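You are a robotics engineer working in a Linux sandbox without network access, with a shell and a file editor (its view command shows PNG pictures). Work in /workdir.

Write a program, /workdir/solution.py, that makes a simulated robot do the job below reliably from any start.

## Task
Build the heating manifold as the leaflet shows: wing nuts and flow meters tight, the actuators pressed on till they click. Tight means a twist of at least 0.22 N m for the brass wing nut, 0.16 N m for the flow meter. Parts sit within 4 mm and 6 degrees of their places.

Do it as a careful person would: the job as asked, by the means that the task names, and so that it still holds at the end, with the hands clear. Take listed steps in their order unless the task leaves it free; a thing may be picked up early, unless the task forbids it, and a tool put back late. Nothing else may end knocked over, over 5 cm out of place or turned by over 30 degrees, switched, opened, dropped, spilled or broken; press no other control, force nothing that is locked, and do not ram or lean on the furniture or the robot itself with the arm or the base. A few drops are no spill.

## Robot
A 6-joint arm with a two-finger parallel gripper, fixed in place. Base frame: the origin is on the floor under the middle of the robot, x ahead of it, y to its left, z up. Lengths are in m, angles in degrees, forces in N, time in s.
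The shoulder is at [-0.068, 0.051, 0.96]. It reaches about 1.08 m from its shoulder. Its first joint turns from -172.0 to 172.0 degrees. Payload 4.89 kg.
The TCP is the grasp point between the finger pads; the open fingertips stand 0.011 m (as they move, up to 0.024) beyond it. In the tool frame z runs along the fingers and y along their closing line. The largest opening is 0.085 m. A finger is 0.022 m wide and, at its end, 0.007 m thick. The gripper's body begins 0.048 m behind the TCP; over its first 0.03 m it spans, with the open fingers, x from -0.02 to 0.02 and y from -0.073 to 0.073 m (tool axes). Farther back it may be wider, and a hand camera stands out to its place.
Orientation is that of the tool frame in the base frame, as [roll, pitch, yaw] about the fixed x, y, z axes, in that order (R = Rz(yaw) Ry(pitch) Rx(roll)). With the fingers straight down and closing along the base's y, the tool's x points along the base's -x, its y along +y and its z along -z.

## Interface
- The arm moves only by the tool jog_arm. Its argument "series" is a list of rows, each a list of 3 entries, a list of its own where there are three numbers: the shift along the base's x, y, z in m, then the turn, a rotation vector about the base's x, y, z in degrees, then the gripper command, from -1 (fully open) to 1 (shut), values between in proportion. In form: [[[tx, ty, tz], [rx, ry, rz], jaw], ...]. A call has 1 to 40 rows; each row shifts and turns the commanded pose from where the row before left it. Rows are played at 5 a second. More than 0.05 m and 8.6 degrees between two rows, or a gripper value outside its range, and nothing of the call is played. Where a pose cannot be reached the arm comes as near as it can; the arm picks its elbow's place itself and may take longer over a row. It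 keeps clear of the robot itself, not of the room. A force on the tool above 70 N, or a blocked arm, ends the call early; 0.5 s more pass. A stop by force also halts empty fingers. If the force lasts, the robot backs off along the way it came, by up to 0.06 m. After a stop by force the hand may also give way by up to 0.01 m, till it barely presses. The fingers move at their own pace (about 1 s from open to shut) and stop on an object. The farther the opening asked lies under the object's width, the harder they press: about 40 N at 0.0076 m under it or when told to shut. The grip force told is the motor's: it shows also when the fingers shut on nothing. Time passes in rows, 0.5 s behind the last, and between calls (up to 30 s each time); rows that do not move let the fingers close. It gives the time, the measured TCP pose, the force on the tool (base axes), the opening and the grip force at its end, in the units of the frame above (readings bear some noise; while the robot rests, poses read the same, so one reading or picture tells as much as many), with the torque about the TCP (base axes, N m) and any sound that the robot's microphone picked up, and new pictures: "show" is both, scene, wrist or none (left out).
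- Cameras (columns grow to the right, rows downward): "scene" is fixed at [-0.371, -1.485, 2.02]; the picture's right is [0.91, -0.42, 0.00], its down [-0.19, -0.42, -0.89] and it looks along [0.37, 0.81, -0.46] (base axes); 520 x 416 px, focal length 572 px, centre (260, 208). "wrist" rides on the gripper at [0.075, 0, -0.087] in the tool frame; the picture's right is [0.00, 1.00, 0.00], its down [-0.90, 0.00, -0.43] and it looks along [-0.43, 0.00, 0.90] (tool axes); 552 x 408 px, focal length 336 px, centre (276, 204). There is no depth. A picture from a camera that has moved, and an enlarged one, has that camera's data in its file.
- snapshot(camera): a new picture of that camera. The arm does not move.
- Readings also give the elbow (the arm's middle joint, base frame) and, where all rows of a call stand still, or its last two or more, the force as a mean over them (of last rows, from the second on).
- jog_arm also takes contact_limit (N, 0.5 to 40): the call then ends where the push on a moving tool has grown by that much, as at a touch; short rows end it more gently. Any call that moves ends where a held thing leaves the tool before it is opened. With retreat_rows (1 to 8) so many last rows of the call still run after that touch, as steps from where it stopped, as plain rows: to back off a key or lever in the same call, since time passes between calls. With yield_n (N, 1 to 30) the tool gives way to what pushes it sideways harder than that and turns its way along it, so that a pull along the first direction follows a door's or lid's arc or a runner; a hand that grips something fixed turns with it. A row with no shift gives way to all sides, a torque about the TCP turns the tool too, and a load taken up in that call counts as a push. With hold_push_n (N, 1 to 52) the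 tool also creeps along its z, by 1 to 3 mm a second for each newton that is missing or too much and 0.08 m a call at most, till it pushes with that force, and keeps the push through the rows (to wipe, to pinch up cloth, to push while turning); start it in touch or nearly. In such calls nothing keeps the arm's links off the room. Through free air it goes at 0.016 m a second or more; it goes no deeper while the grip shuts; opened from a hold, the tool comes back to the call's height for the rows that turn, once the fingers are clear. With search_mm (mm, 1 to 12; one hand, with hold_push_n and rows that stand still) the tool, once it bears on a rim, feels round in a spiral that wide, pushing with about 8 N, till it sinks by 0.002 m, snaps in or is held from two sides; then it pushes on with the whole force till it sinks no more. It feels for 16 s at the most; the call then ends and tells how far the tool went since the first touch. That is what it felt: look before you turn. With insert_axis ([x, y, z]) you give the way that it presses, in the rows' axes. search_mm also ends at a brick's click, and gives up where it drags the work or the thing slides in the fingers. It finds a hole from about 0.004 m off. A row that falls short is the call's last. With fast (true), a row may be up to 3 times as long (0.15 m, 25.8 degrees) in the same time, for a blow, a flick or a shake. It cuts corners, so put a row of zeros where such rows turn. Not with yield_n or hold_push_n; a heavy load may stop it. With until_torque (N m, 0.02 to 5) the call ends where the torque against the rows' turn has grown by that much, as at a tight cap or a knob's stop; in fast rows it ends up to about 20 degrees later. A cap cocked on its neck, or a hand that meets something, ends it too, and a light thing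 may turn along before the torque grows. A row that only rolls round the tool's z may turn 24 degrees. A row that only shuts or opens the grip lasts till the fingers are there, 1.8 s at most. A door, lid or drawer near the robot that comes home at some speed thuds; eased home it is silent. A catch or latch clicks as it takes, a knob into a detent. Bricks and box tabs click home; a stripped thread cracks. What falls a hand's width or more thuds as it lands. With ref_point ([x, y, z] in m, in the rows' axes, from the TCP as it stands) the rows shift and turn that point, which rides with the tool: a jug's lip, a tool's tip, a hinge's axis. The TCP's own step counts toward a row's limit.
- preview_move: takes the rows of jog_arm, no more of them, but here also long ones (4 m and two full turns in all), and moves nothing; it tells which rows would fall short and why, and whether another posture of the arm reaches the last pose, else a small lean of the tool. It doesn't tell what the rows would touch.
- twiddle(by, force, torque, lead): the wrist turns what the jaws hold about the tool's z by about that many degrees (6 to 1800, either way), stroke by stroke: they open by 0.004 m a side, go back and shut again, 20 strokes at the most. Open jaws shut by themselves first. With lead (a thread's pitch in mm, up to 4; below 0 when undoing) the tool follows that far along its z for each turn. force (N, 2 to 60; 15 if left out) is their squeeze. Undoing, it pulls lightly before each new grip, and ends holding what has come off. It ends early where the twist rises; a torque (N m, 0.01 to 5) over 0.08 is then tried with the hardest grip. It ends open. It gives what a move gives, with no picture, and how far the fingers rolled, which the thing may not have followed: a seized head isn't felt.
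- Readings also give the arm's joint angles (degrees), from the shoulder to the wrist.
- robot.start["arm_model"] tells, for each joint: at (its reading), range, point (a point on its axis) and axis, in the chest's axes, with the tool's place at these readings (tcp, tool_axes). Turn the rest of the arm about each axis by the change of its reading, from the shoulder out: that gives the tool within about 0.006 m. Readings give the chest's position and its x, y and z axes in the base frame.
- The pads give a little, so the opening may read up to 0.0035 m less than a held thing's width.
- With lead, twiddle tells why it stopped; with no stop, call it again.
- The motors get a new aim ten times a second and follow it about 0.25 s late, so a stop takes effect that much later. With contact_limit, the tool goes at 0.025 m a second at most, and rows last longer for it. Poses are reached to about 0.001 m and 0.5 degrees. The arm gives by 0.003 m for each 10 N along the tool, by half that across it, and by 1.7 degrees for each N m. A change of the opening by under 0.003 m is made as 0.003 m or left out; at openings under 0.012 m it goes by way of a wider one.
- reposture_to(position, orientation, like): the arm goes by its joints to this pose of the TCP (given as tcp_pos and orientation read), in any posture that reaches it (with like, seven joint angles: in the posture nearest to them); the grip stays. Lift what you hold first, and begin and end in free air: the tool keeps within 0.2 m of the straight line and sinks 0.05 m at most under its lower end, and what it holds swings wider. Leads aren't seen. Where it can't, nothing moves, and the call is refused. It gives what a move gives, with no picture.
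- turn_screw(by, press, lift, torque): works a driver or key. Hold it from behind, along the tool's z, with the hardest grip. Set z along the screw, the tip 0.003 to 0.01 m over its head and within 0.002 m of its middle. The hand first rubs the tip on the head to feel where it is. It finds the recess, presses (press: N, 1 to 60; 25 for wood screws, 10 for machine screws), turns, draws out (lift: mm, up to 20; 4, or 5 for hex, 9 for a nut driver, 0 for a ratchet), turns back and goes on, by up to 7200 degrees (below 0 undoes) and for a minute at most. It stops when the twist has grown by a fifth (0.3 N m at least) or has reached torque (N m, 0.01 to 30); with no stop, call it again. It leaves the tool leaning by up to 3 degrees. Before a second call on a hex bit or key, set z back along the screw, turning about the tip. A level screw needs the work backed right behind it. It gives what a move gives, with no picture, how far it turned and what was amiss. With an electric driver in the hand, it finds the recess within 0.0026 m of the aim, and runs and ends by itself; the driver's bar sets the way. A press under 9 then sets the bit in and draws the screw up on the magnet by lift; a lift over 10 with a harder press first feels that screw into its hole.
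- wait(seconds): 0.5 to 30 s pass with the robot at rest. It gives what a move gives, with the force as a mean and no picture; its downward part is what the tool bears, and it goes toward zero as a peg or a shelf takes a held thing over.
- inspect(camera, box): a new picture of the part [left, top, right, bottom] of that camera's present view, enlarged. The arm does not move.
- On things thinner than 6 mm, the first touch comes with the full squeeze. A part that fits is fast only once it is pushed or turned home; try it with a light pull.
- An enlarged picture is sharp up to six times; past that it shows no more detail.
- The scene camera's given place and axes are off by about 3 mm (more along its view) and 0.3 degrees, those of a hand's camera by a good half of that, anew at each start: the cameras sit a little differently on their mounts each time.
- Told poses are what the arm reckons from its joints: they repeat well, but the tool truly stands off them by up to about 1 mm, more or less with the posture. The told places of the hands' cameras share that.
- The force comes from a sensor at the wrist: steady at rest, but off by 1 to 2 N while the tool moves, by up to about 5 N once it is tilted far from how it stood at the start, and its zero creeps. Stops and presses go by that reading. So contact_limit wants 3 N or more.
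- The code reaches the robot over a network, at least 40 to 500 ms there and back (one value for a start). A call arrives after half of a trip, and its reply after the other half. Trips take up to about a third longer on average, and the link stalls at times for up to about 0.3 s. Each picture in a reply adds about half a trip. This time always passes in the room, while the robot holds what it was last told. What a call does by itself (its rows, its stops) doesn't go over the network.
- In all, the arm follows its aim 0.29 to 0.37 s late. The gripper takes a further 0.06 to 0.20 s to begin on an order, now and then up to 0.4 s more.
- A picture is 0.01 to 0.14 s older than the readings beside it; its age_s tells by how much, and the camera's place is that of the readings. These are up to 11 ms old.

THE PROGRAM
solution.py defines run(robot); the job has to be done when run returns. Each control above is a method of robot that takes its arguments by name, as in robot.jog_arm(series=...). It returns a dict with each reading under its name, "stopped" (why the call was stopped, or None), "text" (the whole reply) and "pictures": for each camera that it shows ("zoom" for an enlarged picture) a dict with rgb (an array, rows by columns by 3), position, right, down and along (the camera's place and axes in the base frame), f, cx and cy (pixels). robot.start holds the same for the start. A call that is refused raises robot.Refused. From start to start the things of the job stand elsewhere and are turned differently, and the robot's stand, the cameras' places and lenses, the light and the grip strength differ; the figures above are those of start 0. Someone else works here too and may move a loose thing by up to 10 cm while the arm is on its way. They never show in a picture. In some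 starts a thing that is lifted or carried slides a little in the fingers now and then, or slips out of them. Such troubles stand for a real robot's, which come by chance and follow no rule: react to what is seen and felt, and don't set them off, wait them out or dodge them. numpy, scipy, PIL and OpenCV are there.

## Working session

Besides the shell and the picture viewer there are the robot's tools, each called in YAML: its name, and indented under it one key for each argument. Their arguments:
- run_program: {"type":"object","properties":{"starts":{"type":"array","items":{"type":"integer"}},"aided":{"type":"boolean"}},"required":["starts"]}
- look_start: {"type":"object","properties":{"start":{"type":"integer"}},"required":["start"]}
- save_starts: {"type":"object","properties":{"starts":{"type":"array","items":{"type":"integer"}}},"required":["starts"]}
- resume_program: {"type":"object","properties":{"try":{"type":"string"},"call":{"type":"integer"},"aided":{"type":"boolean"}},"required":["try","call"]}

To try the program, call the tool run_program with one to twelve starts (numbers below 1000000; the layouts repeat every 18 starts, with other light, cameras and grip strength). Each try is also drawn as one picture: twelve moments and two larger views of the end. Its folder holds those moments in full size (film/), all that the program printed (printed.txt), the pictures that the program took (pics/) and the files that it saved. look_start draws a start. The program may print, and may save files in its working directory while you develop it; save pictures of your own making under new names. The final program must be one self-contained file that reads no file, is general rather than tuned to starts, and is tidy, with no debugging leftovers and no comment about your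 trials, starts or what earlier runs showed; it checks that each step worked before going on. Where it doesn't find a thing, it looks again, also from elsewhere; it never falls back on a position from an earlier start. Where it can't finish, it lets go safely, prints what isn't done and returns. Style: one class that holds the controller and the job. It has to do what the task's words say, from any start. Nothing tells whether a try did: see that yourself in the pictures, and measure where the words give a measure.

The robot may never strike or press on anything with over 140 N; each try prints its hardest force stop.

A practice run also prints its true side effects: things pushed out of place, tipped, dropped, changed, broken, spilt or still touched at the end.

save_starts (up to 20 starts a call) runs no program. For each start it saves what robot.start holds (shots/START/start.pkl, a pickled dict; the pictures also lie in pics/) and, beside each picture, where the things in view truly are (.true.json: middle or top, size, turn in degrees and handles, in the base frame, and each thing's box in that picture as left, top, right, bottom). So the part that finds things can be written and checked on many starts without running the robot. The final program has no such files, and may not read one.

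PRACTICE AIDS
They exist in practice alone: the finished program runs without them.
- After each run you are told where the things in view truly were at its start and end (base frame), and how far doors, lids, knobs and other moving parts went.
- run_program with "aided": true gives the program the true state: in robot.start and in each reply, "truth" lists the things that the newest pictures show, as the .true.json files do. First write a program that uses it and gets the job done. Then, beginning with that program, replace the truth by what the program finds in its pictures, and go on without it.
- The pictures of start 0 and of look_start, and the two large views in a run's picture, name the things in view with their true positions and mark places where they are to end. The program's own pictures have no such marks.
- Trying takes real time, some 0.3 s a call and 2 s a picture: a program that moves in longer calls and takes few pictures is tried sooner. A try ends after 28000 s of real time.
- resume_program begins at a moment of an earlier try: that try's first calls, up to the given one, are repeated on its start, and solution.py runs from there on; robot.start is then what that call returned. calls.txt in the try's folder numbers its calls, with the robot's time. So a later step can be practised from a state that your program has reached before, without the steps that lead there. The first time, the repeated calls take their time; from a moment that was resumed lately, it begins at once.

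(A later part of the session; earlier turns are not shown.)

```bash
cd /workdir && cat src/e_arm.py
```

```text
# ------------------------------------------------------------ arm and clearance

SHOULDER = np.array([0.06, 0, 0.96])
UPPER_ARM, FOREARM, OFFSET, WRIST, HAND = 0.425, 0.392, 0.134, 0.1, 0.242
RANGES = np.array([(-168, 168), (-90, 108), (9, 158), (-60, 268), (15, 165), (-172, 172)])
MOUNT = pose((0.075, 0, -0.087), Rotation.from_euler("xz", (-25.47, 90), degrees=True).as_matrix())
CELL, CELLS = 2 * MM, 1400
CARRYING, LOW = 20 * MM, 35 * MM  # a load's way for each row, and its height over the bare bench
SAG = 35 * MM  # how much lower than thought a heavy or roughly held load may hang


def joints_of(tool, leeway=0):
    """The six joint angles of a tool pose, elbow up; None where they exceed their ranges by more than the leeway."""
    x, z = tool[:3, 0], tool[:3, 2]
    wrist = tool[:3, 3] - HAND * z - SHOULDER
    if np.hypot(*wrist[:2]) < 0.25:
        return None
    pan = np.arctan2(wrist[1], wrist[0]) - np.arcsin(OFFSET / np.hypot(*wrist[:2]))
    out, side = np.array([np.cos(pan), np.sin(pan), 0]), np.array([-np.sin(pan), np.cos(pan), 0])
    link = (z @ out * Z - z[2] * out) / max(np.hypot(z @ out, z[2]), 1e-9)
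    ahead, up = (wrist - WRIST * link) @ out, wrist[2] - WRIST * link[2]
    bend = (ahead ** 2 + up ** 2 - UPPER_ARM ** 2 - FOREARM ** 2) / (2 * UPPER_ARM * FOREARM)
    elbow = np.arccos(np.clip(bend, -1, 1))
    lift = np.arctan2(ahead, up) - np.arctan2(FOREARM * np.sin(elbow), UPPER_ARM + FOREARM * bend)
    joints = np.degrees([pan, lift, elbow, lift + elbow + np.arctan2(link[2], link @ out),
                         np.arccos(np.clip(side @ z, -1, 1)), np.arctan2(link @ tool[:3, 1], -link @ x)])
    return joints if np.all((joints > RANGES[:, 0] - leeway) & (joints < RANGES[:, 1] + leeway)) else None


def arm_at(joints):
    """The tool pose at these joint angles, and points on the underside of the forearm and wrist."""
    pan, lift, elbow, pitch, swing, roll = np.radians(joints)
    out, side = np.array([np.cos(pan), np.sin(pan), 0]), np.array([-np.sin(pan), np.cos(pan), 0])
    middle = SHOULDER + UPPER_ARM * (np.sin(lift) * out + np.cos(lift) * Z)
    end = middle + FOREARM * (np.sin(lift + elbow) * out + np.cos(lift + elbow) * Z)
    slope = pitch - lift - elbow
    link = np.cos(slope) * out + np.sin(slope) * Z
    ahead = np.sin(slope) * out - np.cos(slope) * Z
    z, across = np.cos(swing) * side + np.sin(swing) * ahead, np.sin(swing) * side - np.cos(swing) * ahead
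    x, y = np.cos(roll) * -link + np.sin(roll) * across, np.sin(roll) * link + np.cos(roll) * across
    wrist = end + OFFSET * side + WRIST * link
    spine = np.array([middle * 0.4 + end * 0.6, middle * 0.2 + end * 0.8, end - 0.02 * side, end + 0.05 * side,
                      end + OFFSET * side, end + OFFSET * side - 0.03 * link, wrist - 0.05 * link, wrist, wrist - 0.03 * z])
    return pose(wrist + HAND * z, np.c_[x, y, z]), (spine[:, None] + BOWL).reshape(-1, 3)


BOWL = 0.055 * np.array([toward(a) * np.cos(down) - Z * np.sin(down) for down in (0, 0.6, 1.2) for a in range(0, 360, 45)])


def skin(solids, spacing):
    """Points spread over the faces of the solids."""
    points = []
    for s in solids:
        for corners in s.corners[ConvexHull(s.corners).simplices]:
            n = int(np.linalg.norm(corners - np.roll(corners, 1, axis=0), axis=1).max() / spacing) + 1
            shares = np.array([(i, j, n - i - j) for i in range(n + 1) for j in range(n + 1 - i)]) / n
            points.append(shares @ corners)
    points = np.vstack([s.corners for s in solids] + points)
    corners = sum(len(s.corners) for s in solids)
    keep = np.unique(np.round(points / spacing), axis=0, return_index=True)[1]
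    return points[np.union1d(keep, np.arange(corners))]


@functools.lru_cache(maxsize=None)
def hand_points(opening_mm):
    """Points on the fingers, and points on the rest of the hand."""
    solids = hand_shape(opening_mm)
    return skin(solids[:4], 4 * MM), skin(solids[4:], 9 * MM)


@functools.lru_cache(maxsize=None)
def thing_points(name):
    return skin(KINDS[name].solids, (9 if "bar" in name else 5) * MM)


def cells_of(points):
    return np.clip(points[:, :2] / CELL + CELLS / 2, 0, CELLS - 1).astype(int)


def relief(scene):
    """Maps of the scene's height over the bench, keyed by the margin in mm that they add round things."""
    heights = np.zeros((CELLS, CELLS), np.float32)
    for solids, where in scene:
        for s in solids:
            cells = cells_of(apply(where, s.corners))
            rows, columns = np.mgrid[tuple(slice(low, high + 1) for low, high in zip(cells.min(0), cells.max(0)))]
            ground = np.stack([(rows + 0.5 - CELLS / 2) * CELL, (columns + 0.5 - CELLS / 2) * CELL], -1)
            normals = s.planes[:, :3] @ where[:3, :3].T
            room = normals @ where[:3, 3] - s.planes[:, 3] - ground @ normals[:, :2].T
            room += 0.4 * CELL * np.hypot(*normals.T[:2])
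            upward = normals[:, 2] > -1e-6
            bounds = room / np.where(upward, np.maximum(normals[:, 2], 1e-6), normals[:, 2])
            top, bottom = bounds[..., upward].min(-1), bounds[..., ~upward].max(-1)
            heights[rows, columns] = np.maximum(heights[rows, columns], np.where(top >= bottom, top - BENCH, 0))
    maps = {}
    for margin in (2, 4, 8, 16):
        grown = cv2.dilate(heights, cv2.getStructuringElement(cv2.MORPH_ELLIPSE, (margin + 1,) * 2))
        maps[margin] = np.where(grown > 0, grown + max(1, margin / 2) * MM, 0.7 * MM)
    return maps


def clearances(scene, place):
    """A function that tells how far points near a place are from the bench and all things, also beneath these."""
    corner, shape, far = flat(place) + (-0.15, -0.15, BENCH), (150, 150, 90), 8 * MM
    field = np.full(shape, far)
    for s in (s for solids, where in scene for s in carried(solids, where)):
        bounds = np.array([s.corners.min(0) - far, s.corners.max(0) + far]) - corner
        block = tuple(map(slice, *np.clip(bounds // CELL, 0, shape).astype(int)))
        points = corner + np.moveaxis(np.mgrid[block], 0, -1) * CELL
        field[block] = np.minimum(field[block], (points @ s.planes[:, :3].T + s.planes[:, 3]).max(-1))
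    return lambda points: np.minimum(map_coordinates(field, (points - corner).T / CELL, order=1, cval=far), points[:, 2] - BENCH)


def above(heights, points, by=0.0):
    return bool(np.all(points[:, 2] - BENCH - by > heights[tuple(cells_of(points).T)]))


def is_clear(maps, tool, opening, margin=2, leeway=0):
    """Whether the arm reaches a pose with the fingers so many mm, and all else a little more, from everything."""
    joints = joints_of(tool, leeway)
    if joints is None:
        return False
    fingers, body = hand_points(round(opening / MM))
    return (above(maps[margin], apply(tool, fingers)) and above(maps[max(margin, 4)], apply(tool, body), 4 * MM)
            and above(maps[16], arm_at(joints)[1]))


def between(a, b, share):
    return pose(a[:3, 3] + (b[:3, 3] - a[:3, 3]) * share, spin(turn_between(a, b), share) @ a[:3, :3])


def line(a, b, stride=0.045, turn=8.0):
    """Even steps from pose a, which is left out, to pose b."""
    count = int(max(np.linalg.norm(b[:3, 3] - a[:3, 3]) / stride, np.linalg.norm(turn_between(a, b)) / turn)) + 1
    return [between(a, b, k / count) for k in range(1, count + 1)]


def swing(a, b, stride=0.045, turn=8.0):
    """Steps from the joint angles a, which are left out, to the joint angles b."""
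    tools = [arm_at(joints)[0] for joints in np.linspace(a, b, 9)]
    count = int(8 * max(max(np.linalg.norm(q[:3, 3] - p[:3, 3]) / stride, np.linalg.norm(turn_between(p, q)) / turn)
                        for p, q in zip(tools, tools[1:]))) + 1
    return [arm_at(joints)[0] for joints in np.linspace(a, b, count + 1)[1:]]


def passable(maps, tools, opening, load, margin):
    return all(is_clear(maps, tool, opening, margin, 10) and above(maps[margin], apply(tool, load)) for tool in tools)


def route(maps, start, goal, opening, load=np.zeros((0, 3))):
    """Poses that take the hand and the points of its load over everything. None if there are none."""
    def free(legs, margin):
        return passable(maps, (tool for a, b in legs for tool in swing(a, b, 0.012, 4.0)), opening, load, margin)

    def lifted(tool, height):
        rise = max(0.0, BENCH + height - apply(tool, outer)[:, 2].min())
        for inward in np.arange(0, 0.3, 0.01):
            joints = joints_of(shifted(tool, Z * rise - unit(flat(tool[:3, 3] - SHOULDER)) * inward))
            if joints is not None:
                return joints
        return joints_of(tool, 10)

    outer = np.vstack([*hand_points(round(opening / MM)), load])
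    first, last, stride = joints_of(start, 10), joints_of(goal), CARRYING if len(load) else 0.045
    if first is None or last is None:
        return None
    if np.abs(first - last).max() < 12 and free([(first, last)], 4):
        return [*swing(first, last, stride), goal]
    for margin in (8, 2):
        for height in (0.07, 0.11, 0.16, 0.22, 0.3):
            stops = [first, lifted(start, height), lifted(goal, height), last]
            legs = list(zip(stops, stops[1:]))
            if free(legs[1:2], 16) and free(legs[::2], margin):
                return [tool for a, b in legs if np.abs(a - b).max() > 0.01 for tool in (*swing(a, b, stride), arm_at(b)[0])]
    return None


def detour(maps, start, goal, places):
    """The corners of a way, through some of the places, that passes over as few things as it can."""
    nodes = flat(np.vstack([start, goal, places]))
    steps = nodes[:, None, None] + (nodes - nodes[:, None])[:, :, None] * np.linspace(0, 1, 24)[:, None]
    over = (maps[16][tuple(cells_of(steps.reshape(-1, 3)).T)] > 2 * MM).reshape(steps.shape[:3]).mean(2)
    before = shortest_path(cdist(nodes, nodes) * (1 + 4 * over) + 0.03, indices=0, return_predecessors=True)[1]
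    way = [1]
    while way[0]:
        way.insert(0, before[way[0]])
    return nodes[way]


def low_route(maps, start, goal, opening, load, headroom, places):
    """Poses that carry a load just over the bench and what stands on it, by way of some places. None if there are none."""
    first, last, middle = joints_of(start, 10), joints_of(goal), load.mean(0)
    if first is None or last is None:
        return None
    ends = np.array([apply(start, middle), apply(goal, middle)])
    corners = detour(maps, *ends, places)
    run = np.r_[0, np.cumsum(np.linalg.norm(np.diff(corners, axis=0), axis=1) + 1e-6)]
    shares = np.linspace(0, 1, max(int(run[-1] / CARRYING) + 1, len(swing(first, last, np.inf, 7.0))) + 1)
    track = np.transpose([np.interp(shares * run[-1], run, column) for column in corners.T])
    tools = [arm_at(first + (last - first) * share)[0] for share in shares]
    tools = [shifted(tool, place - apply(tool, middle)) for tool, place in zip(tools, track)]
    outer = np.vstack([*hand_points(round(opening / MM)), load])
    heights = np.array([(BENCH + np.maximum(maps[16][tuple(cells_of(points).T)] + headroom, LOW) - points[:, 2]).max()
                        for points in (apply(tool, outer) for tool in tools)])
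    heights = maximum_filter1d(heights, 3)
    heights[[0, -1]] = np.maximum(heights[[0, -1]], ends[:, 2])
    heights = (heights - CARRYING * np.abs(shares - shares[:, None]) * (len(shares) - 1)).max(1)
    tools = [shifted(tool, Z * height) for tool, height in zip(tools, heights)]
    rise, descent = line(start, tools[0], CARRYING), line(tools[-1], goal, CARRYING)
    clear = passable(maps, rise + descent, opening, load, 2) and passable(maps, tools, opening, load, 8)
    return rise + tools[1:] + descent + [goal] if clear and all(joints_of(tool, 3) is not None for tool in tools) else None


def looking_at(spot, bearing, elevation, distance):
    """The tool pose from which the wrist camera looks at a spot, facing that bearing."""
    along = spin(toward(bearing + 90), elevation) @ toward(bearing)
    right = toward(bearing + 90)
    return pose(spot - along * distance, np.c_[right, np.cross(along, right), along]) @ inverse(MOUNT)
```

```bash
cd /workdir && cat src/f_grips.py
```

```text
# ---------------------------------------------------------------------- grips

def hold(point, across, width, depths, cost=0.0):
    """A way to pinch a thing: where, along which of its axes (None: any across z), how wide and how deep."""
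    return SimpleNamespace(point=np.array(point) * MM, across=across, width=width * MM, depths=np.array(depths) * MM, cost=cost)


AWKWARD = 9.0
BAR_HOLDS = [hold((-12, 0, 18), Y, 36, (12,)), hold((0, 0, 18), Z, 36, (12,), AWKWARD)]
HOLDS = {
    "flow bar": BAR_HOLDS,
    "return bar": BAR_HOLDS,
    "clamp": [hold((0, y, 15), spin(Y, roll) @ X, width, (8, 4.5, 2), abs(y) / 30 + AWKWARD * (roll != 0))
              for y in (0, -30, 30, -56, 56) for roll, width in ((0, 19.4), (-20, 21.6), (20, 21.6), (90, 10))],
    "nut": [hold((0, 0, 17), X, 38.3, (11, 6.5, 5)), hold((0, 0, 14.5), X, 38.3, (4,), 1.5),
            *(hold(spin(Z, roll) @ (0, -4.8, 16), spin(Z, roll) @ X, 37, (3.6, 3), 2.0) for roll in (-NUT_ROLL, NUT_ROLL)),
            *(hold((4.2 * k, 0, 11.1), unit(np.array([0.749 * k, 0, 0.663])), 33.5, (6.5, 5), AWKWARD) for k in SIDES)],
    "meter": [hold((0, 0, 16), None, 25.4, (9, 5.5)), hold((0, 0, 40), None, 15, (6, 4), AWKWARD),
              hold((0, 0, 32), Z, 64, (4, 1.5), AWKWARD)],
    "ring": [hold((0, 0, 7.5), None, 28.8, (5.5, 3.5)), hold((0, 0, 7.5), Z, 15, (9,), 1.0)],
    "actuator": [hold((0, 0, 33), None, 42.9, (12, 7)), hold((0, 0, 28), Z, 56, (10, 6), 3.0)],
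}
WIDE_OPEN, SLACK, APPROACH = 85 * MM, 11 * MM, 60 * MM
NARROWNESS = {8: 0.0, 4: 0.3, 2: 1.2}
CHANCE = np.random.default_rng(0)


def closing_lines(where, how, steepest):
    """The directions, near enough to level, along which the fingers may close."""
    axis = where[:3, 2]
    if how.across is not None:
        lines = [where[:3, :3] @ how.across]
    elif abs(axis[2]) > 0.7:
        lines = [unit(np.cross(toward(a), axis)) for a in range(0, 180, 15)]
    else:
        lines = [spin(axis, roll) @ unit(np.cross(axis, Z)) for roll in (0, -10, 10, -20, 20, -30, 30)]
    return [k * line for line in lines if abs(line[2]) < steepest for k in SIDES]


def grips_of(name, where):
    """Grips, cheapest first. inside: the thing's pose in the hand. skims: the fingertips shut along the bench."""
    grips, steepest = [], 0.72 if name in BARS else 0.52
    for how in HOLDS[name]:
        point = apply(where, how.point)
        for y, lean in itertools.product(closing_lines(where, how, steepest), np.arange(-60, 61, 7.5)):
            z = spin(y, lean) @ unit(y * y[2] - Z)
            axes = np.c_[np.cross(y, z), y, z]
            tilt, (x_up, y_up, z_up) = angle(z, -Z), axes[2]
            for depth, aside in itertools.product(how.depths, np.array((0, 3, 6, 8) if lean else (0,)) * MM):
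                room = point[2] - BENCH + z_up * depth - abs(x_up) * (11 * MM - aside) - abs(y_up) * (how.width / 2 + 12.5 * MM)
                if tilt < MOST_LEAN and room > -0.3 * MM:
                    tool = pose(point + axes @ (np.sign(x_up) * aside, 0, depth - tip_reach(how.width)), axes)
                    skims = room < 1 * MM
                    cost = how.cost + (tilt / 45) ** 2 + 3 * abs(y_up) + (aside / (7 * MM)) ** 2 + 1 - depth / how.depths[0] + skims
                    grips.append(SimpleNamespace(tool=tool, inside=inverse(tool) @ where, width=how.width, pinch=how.point,
                                                 skims=skims, rough=False, cost=cost))
    return sorted(grips, key=lambda grip: grip.cost)


def hand_axes(bearing, lean, sway):
    return Rotation.from_euler("ZXY", (bearing, 180 + sway, lean), degrees=True).as_matrix()


def rough_grip(points, where, bearing, lean, sway, aside, depth):
    """A grip on a thing's points, so far aside of and past their middle; it costs the more, the less squarely it pinches."""
    centre, axes = points.mean(0), hand_axes(bearing, lean, sway)
    local = (points - centre) @ axes
    inward = np.minimum(11 * MM - np.abs(local[:, 0] - aside), depth - local[:, 2])
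    pinched = local[inward > 2.5 * MM]
    width = np.ptp(local[inward > -2 * MM, 1]) if len(pinched) > 11 else 0
    if not 8 * MM < width < WIDE_OPEN - SLACK:
        return None
    a, b = (pinched[k * pinched[:, 1] > (k * pinched[:, 1]).max() - 1 * MM].mean(0) for k in SIDES)
    tool = pose(centre + axes @ (aside, (a + b)[1] / 2, depth - tip_reach(width)), axes)
    flaws = (lean / 45, sway / 20, angle(b - a + 1e-9, Y) / 20, (width - np.ptp(pinched[:, 1])) / (3 * MM),
             np.hypot(aside, depth - 6 * MM) / (15 * MM), ((a + b)[0] / 2 - aside) / (8 * MM),
             max(0, 7 - (depth - (a + b)[2] / 2) / MM) / 4)
    return SimpleNamespace(tool=tool, inside=inverse(tool) @ where, width=width, skims=False, rough=True, cost=np.sum(np.square(flaws)))


def evolved(rated, span, scene_room, failed):
    """The clear options that rated makes of ever better random trials within a span, the cheapest first.

    A trial begins with the hand's bearing, lean and sway. An option has a tool pose, a cost and the points that the hand sweeps.
    """
    trials, best = CHANCE.uniform(-span, span, (6000, len(span))), {}
    for spread in 0.25 * 0.8 ** np.arange(13):
        for trial, option in ((trial, rated(trial)) for trial in trials):
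            if option and all(joints_of(withdrawn(option.tool, out)) is not None for out in (0, APPROACH)):
                pressed = np.maximum(1 * MM - scene_room(option.swept), 0).sum()
                option.trial, option.clear, option.swept = trial, pressed == 0, None
                option.cost += failures(failed, option.tool) + 4 * (pressed > 0) + np.sqrt(pressed / MM)
                niche = (trial[0] % 360 // 30, trial[1] // 25, trial[2] // 15)
                best[niche] = min(best.get(niche, option), option, key=lambda rival: rival.cost)
        options = sorted(best.values(), key=lambda option: option.cost)
        trials = np.reshape([option.trial for option in options[:25] * 40], (-1, len(span)))
        trials += CHANCE.normal(size=trials.shape) * spread * np.minimum(span, 72)
    return [option for option in options if option.clear and angle(option.tool[:3, 2], -Z) < MOST_LEAN]


def swept_by(opening, tool, *shifts):
    """Points of the hand at a pose, and points spread over what it passes on its way out and by the shifts."""
    hand = apply(tool, np.vstack(hand_points(round(opening / MM))))
    shares = (np.arange(len(hand))[:, None] * 0.618) % 1
    return np.vstack([hand, hand - tool[:3, 2] * APPROACH * shares ** 2, *(hand + shift * shares for shift in shifts)])


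def rough_grips(name, where, scene, failed):
    """Grips that get hold of a thing somehow, straight along the fingers, however it is hemmed in."""
    def rated(trial):
        grip = rough_grip(points, where, *trial)
        if grip:
            grip.swept = swept_by(grip.width + SLACK, grip.tool)
            grip.cost += 20 * np.mean(room(np.vstack([points[::8] - grip.tool[:3, 2] * out * MM for out in (12, 24, 36, 48)])) < 0)
        return grip

    points = apply(where, skin(KINDS[name].solids, 2.5 * MM))
    room = clearances(scene, points.mean(0))
    return evolved(rated, np.array([180, 60, 30, 25 * MM, 18 * MM]), room, failed)


def rakes(name, where, scene, failed):
    """Ways to set the shut fingertips on or behind a thing, each with the shift that then draws it more into the open."""
    def crowding(shift):
        return np.mean(room(dome + shift) < 2 * MM) + np.mean(room(points[::4] + shift / 2 + Z * 2 * MM) < 0)

    def rated(trial):
        axes, shift = hand_axes(*trial[:3]), np.r_[trial[5:], 0]
        tool = pose(centre + np.r_[trial[3:5], 0] - axes[:, 2] * tip_reach(0), axes)
        track = (apply(tool, tips) + errors[:, None, None] + shift * np.linspace(0, 1, 6)[:, None, None]).reshape(-1, 3)
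        lifts = (BENCH + top[tuple(cells_of(track).T)] - track[:, 2] - 1 * MM).reshape(len(errors), 6, -1).max(2)
        ahead = np.maximum.accumulate(lifts, axis=1).min(0)
        level = max(lifts[:, 0].mean(), ahead[-1] - 6 * MM)
        hooked, pressed = ramp(ahead - level, 1 * MM, 5 * MM).mean(), ramp(ahead[0] - level, -2.5 * MM, -1 * MM)
        gain = crowded - crowding(shift * max(hooked, 0.7 * pressed))
        if level < -6 * MM or gain < 0.004:
            return None
        start, end = shifted(tool, Z * level), shifted(tool, Z * level + shift)
        cost = (angle(axes[:, 2], -Z) / 45) ** 2 + np.sum((shift / (45 * MM)) ** 2) - 3 * np.log(gain)
        swept = np.vstack([swept_by(0, start, shift), swept_by(0, end)[::2]])
        return SimpleNamespace(tool=start, shift=shift, cost=cost, swept=swept, grip=None)

    points, top = apply(where, thing_points(name)), relief([(KINDS[name].solids, where)])[2]
    centre, fingers = points.mean(0), hand_points(0)[0]
    room, tips = clearances(scene, centre), fingers[fingers[:, 2] > tip_reach(0) - 8 * MM]
    errors = np.array([toward(bearing) * 4 * MM for bearing in range(0, 360, 90)])
    dome = centre + np.c_[CHANCE.normal(size=(1500, 2)), np.abs(CHANCE.normal(size=1500))] * 38 * MM
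    crowded = crowding(np.zeros(3))
    return evolved(rated, np.array([180, 50, 50, *[30 * MM] * 4]), room, failed)


def way_out(maps, tool, opening, load):
    """The nearest pose, a little up and aside, from which a load can be lifted straight."""
    poses = (shifted(tool, toward(bearing) * distance + Z * 4 * MM)
             for distance in np.arange(0, 40, 3) * MM for bearing in range(0, 360, 30))
    return next((out for out in poses if passable(maps, [out], opening, load, 2)), shifted(tool, Z * 4 * MM))


def backed(tool, distance):
    """The pose so far out of a grip: as near to straight up as the flat pads allow."""
    return shifted(tool, unit(Z - tool[2, 1] * tool[:3, 1]) * distance)


def withdrawn(tool, distance):
    """The pose so far out of a grip, along the fingers."""
    return shifted(tool, -tool[:3, 2] * distance)


def failures(failed, tool):
    """The cost of the earlier failures at about a pose."""
    return 4 * sum(np.linalg.norm((tool - other)[:3, 3]) < 10 * MM and np.linalg.norm(turn_between(tool, other)) < 12
                   for other in failed)


def narrowness(maps, tool, width):
    """The cost of the little room that the open fingers have at a pose, and of failures there; infinite if they have none."""
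    if joints_of(tool) is None or joints_of(backed(tool, APPROACH)) is None:
        return np.inf
    if not is_clear(maps, tool, width + SLACK) or not is_clear(maps, backed(tool, 30 * MM), width + SLACK):
        return np.inf
    room = next(cost for margin, cost in NARROWNESS.items() if is_clear(maps, tool, width + SLACK, margin))
    return room + failures(maps.get("failed", ()), tool)


def best_move(maps, grips, goals, most_lean=MOST_LEAN, most_cost=np.inf, enough=0.0):
    """The cheapest of the grips that takes a thing and leaves it at one of the goals, which all stand alike; or None.

    At the goal the hand should lean little and the camera should look down.
    """
    best = SimpleNamespace(cost=most_cost, grip=None, goal=None)
    for grip in grips if goals else ():
        if grip.cost >= best.cost or (best.grip and best.cost < enough):
            break
        end = goals[0] @ inverse(grip.inside)
        lean = angle(end[:3, 2], -Z)
        cost = grip.cost + (lean / 45) ** 2 + 3 * max(0, 0.7 - end[2, :3] @ unit(MOUNT[:3, 3]))
        if lean > most_lean or cost >= best.cost:
            continue
        fingers, body = (apply(end, points)[:, 2].min() - BENCH for points in hand_points(round(grip.width / MM)))
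        if fingers < -0.5 * MM or body < 8 * MM or grip.rough and not is_clear(maps, withdrawn(grip.tool, APPROACH), grip.width + SLACK):
            continue
        cost += 0 if grip.rough else narrowness(maps, grip.tool, grip.width)
        for goal in goals:
            if cost >= best.cost:
                break
            total = cost + narrowness(maps, goal @ inverse(grip.inside), grip.width)
            if total < best.cost:
                best = SimpleNamespace(cost=total, grip=grip, goal=goal, drops=False)
    return best if best.grip else None


def tipping(name, rest, degrees):
    """The change that tips a resting thing about its x axis, over the edge that it then stands on."""
    up, corners, turn = rest[2, :3], KINDS[name].corners, spin(X, degrees)
    corners = corners[corners[:, 2] >= 0]
    edge = corners[np.argmin(corners @ turn.T @ up)]
    return pose(edge - up * (edge @ up - (corners @ up).min()), turn) @ pose(-edge)


def likeliest_offset(taps, sunk):
    """Where a hole most likely lies from its expected place, given the taps so far and which of them sank in."""
    grid = np.array([(x, y, 0) for x, y in itertools.product(np.arange(-5, 5.1, 0.4), repeat=2)]) * MM
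    chance = np.exp(-0.5 * np.sum(grid ** 2, axis=1) / (1.6 * MM) ** 2)
    chance *= np.prod(np.where(cdist(grid, flat(taps)) < 1.2 * MM, np.where(sunk, 300, 0.1), 1), axis=1)
    return grid[np.argmax(ramp(-cdist(grid, grid), -1.5 * MM, -0.5 * MM) @ chance)]


def from_above(position, roll):
    """The tool pose that points straight down, with the arm's last joint at that angle."""
    reach = position - SHOULDER
    pan = heading(reach) - np.degrees(np.arcsin(OFFSET / np.hypot(*reach[:2])))
    return pose(position, spin(Z, pan + 180 - roll) @ np.diag([1, -1, -1]))


def roll_window(maps, position, opening):
    """The first and the last angle of the longest clear turn of a hand that points straight down."""
    rolls = range(-160, 161, 10)
    runs = itertools.groupby(rolls, lambda roll: is_clear(maps, from_above(position, roll), opening))
    longest = max((list(run) for clear, run in runs if clear), key=len, default=[0])
    return longest[0], longest[-1]


def turned(where, step):
    """The pose at every so many degrees about the vertical through its origin."""
    return [pose(where[:3, 3], spin(Z, a) @ where[:3, :3]) for a in np.arange(0, 360, step)]


def depth_in(area, places):
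    """How far the places lie inside a convex area."""
    return -(places[:, :2] @ area[:, :2].T + area[:, 2]).max(1)


def waypoints(area, start, goal):
    """Places well inside an area that lie about as far from the robot as two others."""
    places = (start + goal) / 2 + np.array([(x, y, 0) for x, y in itertools.product(np.arange(-0.4, 0.41, 0.05), repeat=2)])
    ends, reach = np.linalg.norm(flat([start, goal] - SHOULDER), axis=1), np.linalg.norm(flat(places - SHOULDER), axis=1)
    return places[(depth_in(area, places) > 0.04) & (reach > min(ends.min(), 0.45)) & (reach < max(ends.max(), 0.88))]


def free_spots(maps, area, near, count=5):
    """Places within an area of the bench, well in reach and not far from another place, that have the most room."""
    step = 4
    room = cv2.distanceTransform((maps[2][::step, ::step] < 1 * MM).astype(np.uint8), cv2.DIST_L2, 5) * step * CELL
    places = (np.indices(room.shape).reshape(2, -1).T * step + 0.5 - CELLS / 2) * CELL
    inside = depth_in(area, places)
    worth = np.minimum(np.minimum(room.ravel(), 0.1), inside + 0.05) - 0.06 * np.linalg.norm(places - near[:2], axis=1)
    worth -= 0.5 * np.maximum(np.abs(np.linalg.norm(places - SHOULDER[:2], axis=1) - 0.68) - 0.1, 0)
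    worth[(inside < 0) | (room.ravel() < 0.03)] = -1
    spots = []
    while len(spots) < count and worth.max() > -0.05:
        spots.append(np.r_[places[np.argmax(worth)], BENCH])
        worth[np.linalg.norm(places - spots[-1][:2], axis=1) < 0.05] = -1
    return spots
```

```bash
cd /workdir && sed -n 1,450p src/g_job.py
```

```text
# ------------------------------------------------------------------------ job

class Trouble(Exception):
    """A step did not go as meant."""


class OutOfReach(Trouble):
    """The hand can't get to where it should go."""


class ManifoldBuilder:
    """Drives the robot, keeps track of the things on the bench and builds the manifold."""

    def __init__(self, robot):
        self.robot, self.reading = robot, robot.start
        self.opening, self.mount = WIDE_OPEN, MOUNT
        self.bench_colour = self.area = self.ahead = self.frame = None
        self.things, self.failed = [], []
        self.held = self.grip = self.inside = self.sighted = self.downward = None
        self.clicked = False

    # moving

    @property
    def tool(self):
        turn = Rotation.from_euler("xyz", self.reading["orientation"], degrees=True)
        return pose(self.reading["tcp_pos"], turn.as_matrix())

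    @property
    def roll(self):
        return self.reading["joint angles"][-1]

    @property
    def force(self):
        return np.array(self.reading["contact_force"])

    def play(self, tools, openings=None, **options):
        """Moves through the poses, one a row. Tells whether the robot stopped early."""
        jaws = [float(np.clip(1 - 2 * opening / WIDE_OPEN, -1, 1)) for opening in openings or [self.opening] * len(tools)]
        rows = [[(b[:3, 3] - a[:3, 3]).tolist(), turn_between(a, b).tolist(), jaw]
                for a, b, jaw in zip([self.tool, *tools], tools, jaws)]
        for first in range(0, len(rows), 40):
            try:
                self.reading = self.robot.jog_arm(series=rows[first:first + 40], **options)
            except self.robot.Refused as refusal:
                raise Trouble(f"a move was refused: {refusal}") from None
            self.clicked |= "snap" in str(self.reading.get("heard"))
            if self.reading["stopped"]:
                return True
        return False

    def pause(self, rows=1, **options):
        return self.play([self.tool] * rows, **options)

    def set_fingers(self, opening):
        self.opening = opening
        self.pause()

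    def nudge(self, shift, **options):
        return self.play([shifted(self.tool, shift)], **options)

    def glide(self, goal, **options):
        return self.play(line(self.tool, goal, CARRYING if self.held else 0.03), **options)

    def settle_at(self, goal):
        """Closes in on a nearby pose, gently and by the readings."""
        for _ in range(2):
            if (np.linalg.norm(goal[:3, 3] - self.tool[:3, 3]) < 0.6 * MM
                    and np.linalg.norm(turn_between(self.tool, goal)) < 0.45):
                break
            if self.glide(goal, contact_limit=6):
                break

    def back_off(self, distance=50 * MM):
        """Draws the hand up, as far as the arm reaches."""
        goals = [backed(self.tool, share * distance) for share in (1, 0.8, 0.6, 0.4, 0.2)]
        self.glide(next((goal for goal in goals if joints_of(goal, 3) is not None), self.tool))

    def scene(self, *but):
        return [(KINDS[thing.name].solids, thing.pose) for thing in self.things
                if not any(thing is other for other in (self.held, *but))]

    def room(self, *but):
        return relief(self.scene(*but)) | {"failed": self.failed}

    def way_to(self, goal, opening):
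        """Poses that lead to a goal. A load goes low, and round things where it can; an empty hand goes over them."""
        maps = relief(self.scene())
        if not self.held:
            return route(maps, self.tool, goal, opening)
        load = apply(self.inside, thing_points(self.held.name))
        ends = [apply(tool, load.mean(0)) for tool in (self.tool, goal)]
        places = waypoints(self.area, *ends)
        headroom = SAG if self.grip.rough or self.held.name in BARS else 5 * MM
        ways = (low_route(maps, self.tool, goal, self.grip.width, load, headroom, some) for some in (places, places[:0])
                if np.linalg.norm(flat(ends[1] - ends[0])) > 30 * MM)
        return next(filter(None, ways), None) or route(maps, self.tool, goal, self.grip.width, load)

    def travel(self, goal, opening=0.0):
        """Goes to a pose, clear of everything, and takes the given opening on the way."""
        way = self.way_to(goal, opening)
        if way is None and self.tool[2, 3] < BENCH + 0.2:
            self.back_off()
            way = self.way_to(goal, opening)
        if way is None:
            raise OutOfReach("there is no clear way")
        self.opening = opening
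        if self.play(way):
            raise Trouble(f"the arm {self.reading['stopped']}")

    # looking

    def view_of(self, picture):
        """A wrist picture with its colour maps, and with the camera's pose as calibrated."""
        axes = np.c_[picture["right"], picture["down"], picture["along"]]
        tool = pose(self.reading["tcp_pos"], Rotation.from_matrix(axes).as_matrix() @ MOUNT[:3, :3].T)
        rgb = np.asarray(picture["rgb"])
        bench_colour = np.median(rgb[..., 1]) * WOOD_HUE if self.bench_colour is None else self.bench_colour
        hand = [(hand_shape(round(self.reading["opening"] / MM))[:8], tool)]
        return SimpleNamespace(
            tool=tool, pose=tool @ self.mount, f=picture["f"], centre=np.array([picture["cx"], picture["cy"]]),
            size=np.array(rgb.shape[1::-1]), rgb=rgb, maps=colour_maps(rgb, bench_colour), hand=hand)

    def look(self):
        self.pause(1, show="wrist")
        return self.view_of(self.reading["pictures"]["wrist"])

    def look_at(self, spot, bearing, elevation, distance):
        """Takes a picture of a spot from as near to the asked viewpoint as the arm can get."""
        maps = relief(self.scene())
        outward = (heading(spot - SHOULDER) - bearing + 180) % 360 - 180
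        for share, lower, farther in sorted(itertools.product((0, 0.5, 1), (0, 1, 2, 3), (0, 1, 2)), key=sum):
            tool = looking_at(spot, bearing + share * outward, elevation - 8 * lower, distance + 0.05 * farther)
            if is_clear(maps, tool, WIDE_OPEN, 16):
                self.travel(tool, 0.0 if self.held else WIDE_OPEN)
                return self.look()
        raise OutOfReach("there is no viewpoint")

    def views_of(self, viewpoints):
        """Pictures from those (spot, turn, elevation, distance) viewpoints that the arm can get near to."""
        views = []
        for spot, turn, elevation, distance in viewpoints:
            with contextlib.suppress(OutOfReach):
                views.append(self.look_at(spot, self.ahead + turn, elevation, distance))
        return views

    def add(self, name, where, seat=None, stray=False):
        """seat: which of its kind's places it is in. stray: it has fallen on to other things.

        upset: it had to be found anew. done: it is fastened in its seat. turned: the degrees that it is screwed in.
        """
        self.things.append(SimpleNamespace(name=name, pose=where, seat=seat, stray=stray, upset=self.area is not None,
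                                           done=False, turned=0.0))

    def forget(self, thing):
        self.things = [other for other in self.things if other is not thing]

    def all_of(self, name):
        return [thing for thing in self.things if thing.name == name]

    def loose(self, names=SMALL):
        return [thing for thing in self.things if thing.name in names and thing.seat is None]

    def missing(self, names):
        return [name for name in names for _ in range(KINDS[name].count - len(self.all_of(name)))]

    def on_bench(self, spots):
        if self.frame is None:
            return np.linalg.norm(flat(spots), axis=-1) < 1.3
        offsets = spots - self.spot(0, 0.07)
        return (np.abs(offsets @ toward(self.ahead - 90)) < 0.7) & (np.abs(offsets @ toward(self.ahead)) < 0.43)

    def discover(self, views, names, least):
        """Adds those of the named things that are still unknown and show clearly. Gives the places of doubtful ones."""
        def within(spot):
            shaded = any(np.all(np.abs(apply(inverse(bar.pose), spot)[:2]) < (0.13, 0.045)) for bar in self.loose(BARS))
            return self.on_bench(spot) and (names[0] not in SMALL or not shaded and np.linalg.norm(flat(spot - SHOULDER)) < 1.15)

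        doubtful = []
        for score, name, where in search(views, self.missing(names), self.scene(), within) if self.missing(names) else ():
            self.note("found", name, score, middle_of(name, where)[:2] / MM)
            if score > (0.61 if name == "clamp" else least) and self.missing([name]):
                self.add(name, where)
            elif self.missing([name]):
                doubtful.append(middle_of(name, where))
        return doubtful

    def find_frame(self):
        camera = self.robot.start["pictures"]["scene"]
        place, along = np.array(camera["position"]), np.array(camera["along"])
        first = heading(place + along * (BENCH - place[2]) / along[2] - SHOULDER)
        for turn in (0, 25, -25, 50, -50, 80, -80, 110, -110):
            with contextlib.suppress(OutOfReach):
                view = self.look_at(flat(SHOULDER) + toward(first + turn) * 0.76 + Z * BENCH, first + turn, 62, 0.58)
                self.discover([view], ["frame"], 0.45)
            if self.things:
                self.frame = self.things[0]
                across = self.frame.pose[:3, 1]
                self.ahead = heading(across * np.sign(across @ (self.frame.pose[:3, 3] - SHOULDER)))
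                around = [self.spot(x, y) for x in np.linspace(-0.45, 0.45, 40) for y in np.linspace(-0.3, 0.1, 20)]
                pixels = project(view, np.array(around))
                columns, rows = pixels[in_picture(view, pixels)].astype(int).T
                colours = view.rgb[rows, columns][~silhouette(view, [*view.hand, *self.scene()], 4)[rows, columns]]
                warmth = colours[:, 0] / (colours[:, 2] + 1.0)
                self.bench_colour = np.median(colours[warmth > 0.85 * np.median(warmth)], axis=0)
                return
        raise Trouble("the frame is nowhere to be seen")

    def spot(self, right, ahead):
        """A place on the bench, from the frame's middle as the robot faces it."""
        return self.frame.pose[:3, 3] + toward(self.ahead - 90) * right + toward(self.ahead) * ahead

    def sweep(self, shift=0.0, turn=0.0):
        """Pictures of the whole working area, in a near and a far row."""
        rights = np.linspace(-0.42, 0.42, 5) + shift
        places = [(right, -0.1) for right in rights] + [(right, 0.18) for right in rights[::-1]]
        return self.views_of((self.spot(*place), turn, 66, 0.53) for place in places)

    def calibrate(self, views):
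        """Finds where the camera truly sits on the hand, from views of the frame from several sides."""
        so_far = np.zeros(10)
        for reach in (5, 3, 2, 1, 0.7, 0.5):
            frame_free = twists(self.frame.pose, (10 * X, 10 * Y, 0.5 * Z), (5 * Z,))
            mount_free = twists(self.mount, 2 * np.eye(3), 0.2 * np.eye(3))
            parts = []
            for view in views:
                span = max(2.5, reach * pixels_per_mm(view, self.frame.pose))
                misfit, weight, slopes = edge_equations(view, KINDS["frame"].solids, self.frame.pose, self.scene(self.frame), span)
                axes = view.tool[:3, :3].T
                parts.append((misfit, weight, np.c_[slopes @ frame_free, -slopes @ twists(view.pose, 2 * axes, 0.2 * axes)],
                              np.full(len(misfit), span)))
            misfit, weight, slopes, spans = (np.concatenate(column) for column in zip(*parts))
            step = solve(misfit, weight, slopes, so_far, spans)
            so_far += step
            self.frame.pose, self.mount = twisted(self.frame.pose, frame_free @ step[:4]), twisted(self.mount, mount_free @ step[4:])
            for view in views:
                view.pose = view.tool @ self.mount

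    def survey(self):
        self.find_frame()
        views = self.sweep()
        self.frame.pose = fit_resting(views, "frame", self.frame.pose, [])[0]
        for name in ("return bar", "flow bar", "leaflet"):
            self.discover(views, [name], 0.3)
        self.calibrate(views + self.views_of((self.spot(0, 0), turn, elevation, 0.36)
                                             for turn, elevation in ((90, 64), (0, 48), (0, 82), (-90, 64))))
        self.take_stock(views)
        self.review(STEPS)
        self.area = ConvexHull([thing.pose[:2, 3] for thing in self.things if thing.name != "carton"]).equations

    def close_views(self, place):
        return self.views_of((flat(place) + Z * BENCH, turn, 68, 0.4) for turn in (-30, 30))

    def round_views(self, place):
        return self.views_of((place, turn, elevation, 0.29) for turn, elevation in ((-90, 64), (0, 35), (0, 56), (0, 84), (90, 64)))

    def take_stock(self, views, least=0.55):
        """Checks the loose things against the views and searches those for missing ones; doubtful finds get a closer look."""
        for thing in self.loose(STEPS):
            others = self.scene(thing)
            near = [view for view in best_views(views, middle_of(thing.name, thing.pose))
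                    if sighting(view, thing.name, thing.pose, others)[0] > 0.8][:3]
            if near:
                thing.pose, support = fit_resting(near, thing.name, thing.pose, others)
                likeness = max(sighting(view, thing.name, thing.pose, others)[1] for view in near)
                self.note("stock", thing.name, support, likeness, end=" | ")
                if support < 0.33 or likeness < 0.5:
                    self.forget(thing)
        for name in BARS[::-1]:
            self.discover(views, [name], 0.4)
        bars = self.loose(BARS)
        if len(bars) == 2 and self.missing(["timber"]):
            self.add("timber", pose(flat(bars[0].pose[:3, 3] + bars[1].pose[:3, 3]) / 2 + Z * BENCH, bars[0].pose[:3, :3]))
        for name in ("carton", "holder"):
            self.discover(views, [name], 0.4)
        for names in (["actuator"], ["ring"], ["meter", "nut"], ["clamp"]):
            for place in self.discover(views, names, least)[:4]:
                if self.missing(names):
                    self.discover(self.close_views(place), names, least - 0.05)

    def search_seats(self, views, name):
        """Adds a missing part if it has fallen right into one of its free seats."""
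        for view in views:
            foresee(view, self.scene())
        free = [index for index in range(len(STEPS[name].places)) if not self.seated(name, index)]
        for index in free if any(part.name == STEPS[name].base for part in self.assembly()) else ():
            seat = shifted(self.seat_of(name, index), Z * STEPS[name].rest)
            where, support = max((fit_resting(views, name, start, self.scene(), (3, 2, 1, 0.5))
                                  for start in turned(seat, 20)[:9 if name == "nut" else 1]), key=lambda found: found[1])
            likeness = np.mean([sighting(view, name, where, self.scene())[1] for view in views])
            self.note("seat?", name, index, support, likeness, (where - seat)[:3, 3] / MM)
            shows = support > (0.25 if name == "clamp" else 0.35) and likeness > 0.45
            if shows and np.linalg.norm((where - seat)[:3, 3]) < 2.5 * MM and self.missing([name]):
                self.add(name, where, seat=index)

    def find_strays(self, views, names):
        """Searches the views for missing parts that lie in odd ways or places, and looks at each from all round."""
        for name in self.missing(names):
            score, where = search_strays(views, name, self.scene(), self.on_bench)
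            self.note("stray?", name, score, where is not None and middle_of(name, where) / MM)
            if score > LIKELY and self.missing([name]):
                place = middle_of(name, where)
                close = self.round_views(place)
                self.take_stock(close)
                if self.missing([name]):
                    score, where = search_strays(close, name, self.scene(), lambda spots: np.linalg.norm(spots - place, axis=-1) < 0.2,
                                                 [(score, where)])
                    if score > (0.52 if name == "clamp" else 0.45):
                        self.note("STRAY", name, score, round(angle(where[:3, 2], Z)), apply(inverse(self.frame.pose), middle_of(name, where)) / MM, view=close[-1], things=[(name, where)])
                        in_the_open = above(relief(self.scene())[2], apply(grounded(name, where), thing_points(name)) + flat(where[:3, 3]) + Z * (BENCH + 2 * MM))
                        self.add(name, where, stray=not (in_the_open and is_down(name, where)))

    def review(self, names, place=None):
        """Looks round a place and the manifold, then over the whole bench, until none of the named parts is missing."""
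        if place is not None:
            self.take_stock(self.close_views(place))
        searches = [(self.round_views, [spot], 0.55) for spot in (place, self.spot(0, 0)) if place is not None]
        searches += [(self.sweep, how, least) for *how, least in ((0.05, 0, 0.52), (-0.05, 40, 0.48), (0, -40, 0.42))]
        for pictures, how, least in searches:
            if self.missing(names):
                views = pictures(*how)
                self.take_stock(views, least)
                for name in set(self.missing(names)):
                    self.search_seats(views, name)
                self.find_strays(views, names)

    def assembly(self):
        return [thing for thing in self.things if thing is self.frame or thing.seat is not None]

    def move_assembly(self, change):
        for thing in self.assembly():
            thing.pose = change @ thing.pose

    def fit_assembly(self, view, parts, spot, reaches=(4, 2, 1, 0.5)):
        """Moves the manifold to where the view shows these parts of it, above all near a spot. Gives the support."""
        origin = pose(spot)
        solids = [s for part in parts for s in carried(KINDS[part.name].solids, inverse(origin) @ part.pose)]
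        others = self.scene(*parts) + ([(KINDS[self.held.name].solids, view.tool @ self.inside)] if self.held else [])
        where, support = fit([view], solids, origin, (3 * X, 3 * Y, Z), (0.1 * reaches[0] * Z,), others, reaches)
        sight, shift = unit(spot - view.pose[:3, 3]), flat(where[:3, 3] - spot)
        self.note("base", support, shift / MM, turn_between(origin, where)[2], view=view, solids=[(solids, where)])
        if support > 0.2:
            self.move_assembly(pose(spot + shift - flat(sight) * (sight @ shift), where[:3, :3]) @ inverse(origin))
        return support

    def fit_base(self, view, thing, spot):
        """Fits the manifold by the bar that takes a thing, or as a whole. Gives the support."""
        base = self.all_of(STEPS[thing.name].base)[0]
        support = 0 if base is self.frame else self.fit_assembly(view, [base], spot)
        return support if support > 0.2 else self.fit_assembly(view, [part for part in self.assembly() if part is not thing], spot)

    def find_manifold(self):
        """Looks at the manifold from above, and searches for it if it has been moved."""
        view = self.look_at(self.spot(0, 0), self.ahead, 75, 0.45)
        if self.fit_assembly(view, self.assembly(), self.spot(0, 0), (8, 6, 4, 2, 1, 0.5)) > 0.4:
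            return
        for _, _, where in search([view], ["frame"], self.scene(*self.assembly()), self.on_bench)[:3]:
            self.move_assembly(where @ inverse(self.frame.pose))
            if self.fit_assembly(view, self.assembly(), self.spot(0, 0), (8, 6, 4, 2, 1, 0.5)) > 0.4:
                return

    # planning

    def seat_of(self, name, index):
        return self.all_of(STEPS[name].base)[0].pose @ pose(STEPS[name].places[index])

    def manifold(self):
        """The solids of the whole manifold as it is going to stand."""
        bases = {name: self.frame.pose @ pose(STEPS[name].places[0]) for name in BARS} | {"frame": self.frame.pose}
        return [(KINDS[name].solids, bases[step.base] @ pose(place)) for name, step in STEPS.items() for place in step.places]

    def stopovers(self, thing, rest):
        """Resting poses at free places on the bench, those with the top toward the robot first; for a bar, on the timber."""
        if thing.name in BARS:
            return [stop for timber in self.all_of("timber") for k in SIDES
                    for stop in turned(timber.pose @ pose(Y * 39 * MM * k) @ rest, 180)
                    if not any(overlap((thing.name, stop), (other.name, other.pose)) for other in self.loose(STEPS) if other is not thing)]
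        maps = relief(self.scene(thing) + self.manifold())
        poses = [pose(spot, spin(Z, heading(spot - SHOULDER) - 90 + turn)) @ rest for turn, spot in itertools.product(
            (30, -30, 0, 60, -60, 90, -90, 135, -135, 180), free_spots(maps, self.area, thing.pose[:3, 3], 6))]
        return [where for where in poses if above(maps[8], apply(shifted(where, Z * 2 * MM), thing_points(thing.name)))]

    def move_aside(self, thing, place):
        """A move that takes a thing well away from a place; or None."""
        rest = max(KINDS[thing.name].rests, key=lambda rest: -abs(rest[2, 2] - thing.pose[2, 2]))
        stops = [stop for stop in self.stopovers(thing, rest) if np.linalg.norm(stop[:3, 3] - place) > 0.17]
        return best_move(self.room(thing), grips_of(thing.name, thing.pose), stops)

    def shut_in(self):
        """The loose parts that the manifold would cover, or leave no room to take."""
        maps = relief(self.scene(*self.loose()) + self.manifold())
        return [thing for thing in self.loose() if np.linalg.norm((thing.pose - self.frame.pose)[:3, 3]) < 0.35
                and all(narrowness(maps, grip.tool, grip.width) > 1 for grip in grips_of(thing.name, thing.pose) if grip.cost < 3)]

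    def plan(self, name, index):
        """The next move toward filling a seat: the thing, its move, and whether that ends in the seat.

        A part that has fallen on to other things is first brought back to the bench. Where no
        grip suits both ends, the part first goes to a stopover from which one does.
        """
        step, things = STEPS[name], self.loose([name])
        strays = [thing for thing in things if thing.stray and name in SMALL]
        if strays:
            return *self.plan_rescue(name, strays), False
        seats = turned(shifted(self.seat_of(name, index), Z * step.rest), 15 if name == "nut" else KINDS[name].symmetry or 15)
        loose = [SimpleNamespace(thing=thing, maps=self.room(thing), grips=grips_of(name, thing.pose),
                                 stages=[(seats, step.lean, AWKWARD)]) for thing in things]
        for way, tipped in [(None, 0), *STOPOVERS[name]]:
            rest = KINDS[name].rests[way or 0]
            for one in loose if way is not None else ():
                useful = (shifted(stop @ tipping(name, rest, tipped), Z * 5.5 * MM * (tipped != 0)) for stop in self.stopovers(one.thing, rest)
                          if any(best_move(one.maps, grips_of(name, stop), *stage, enough=np.inf) for stage in one.stages))
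                one.stages.append([list(itertools.islice(useful, 25))])
            moves = [(best_move(one.maps, one.grips, *one.stages[-1]), one.thing) for one in loose]
            if any(move for move, _ in moves):
                move, thing = min((pair for pair in moves if pair[0]), key=lambda pair: pair[0].cost)
                move.drops = tipped != 0
                return thing, move, way is None
        return *self.plan_rescue(name, things), False

    def plan_rescue(self, name, things):
        """A thing and its move where no neat grip will do: a rough grip or a rake, or else a neighbour taken away."""
        options = self.plan_roughly(name, things) if name in SMALL else []
        if name in SMALL and all(move.cost > 6 for _, move in options):
            maps = self.room()
            options += [(thing, way) for thing in things for way in rakes(name, thing.pose, self.scene(thing), self.failed)
                        if is_clear(maps, withdrawn(way.tool, APPROACH), 0)]
        return min(options, key=lambda option: option[1].cost) if options else self.plan_room(name, things)

    def plan_roughly(self, name, things):
        """A list with one of some parts and a move that gets it somehow to a free place, or an empty one.

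        A part that has room enough, but lies in a way that suits no grip, is let tumble there.
        """
        for thing in things:
            maps, neat = self.room(thing), grips_of(name, thing.pose)
            hemmed_in = thing.stray or neat and all(narrowness(maps, grip.tool, grip.width) == np.inf for grip in neat)
            tumble = spin(toward(CHANCE.uniform(0, 360)), 0 if hemmed_in else 45)
            grips = rough_grips(name, thing.pose, self.scene(thing), self.failed)
            for lie in (pose(rotation=tumble) @ thing.pose, thing.pose):
                move = best_move(maps, grips, self.stopovers(thing, grounded(name, lie)))
                if move:
                    move.drops = True
                    return [(thing, move)]
        return []

    def plan_room(self, name, things):
        """A neighbour of one of some parts, and the move that takes it away."""
```

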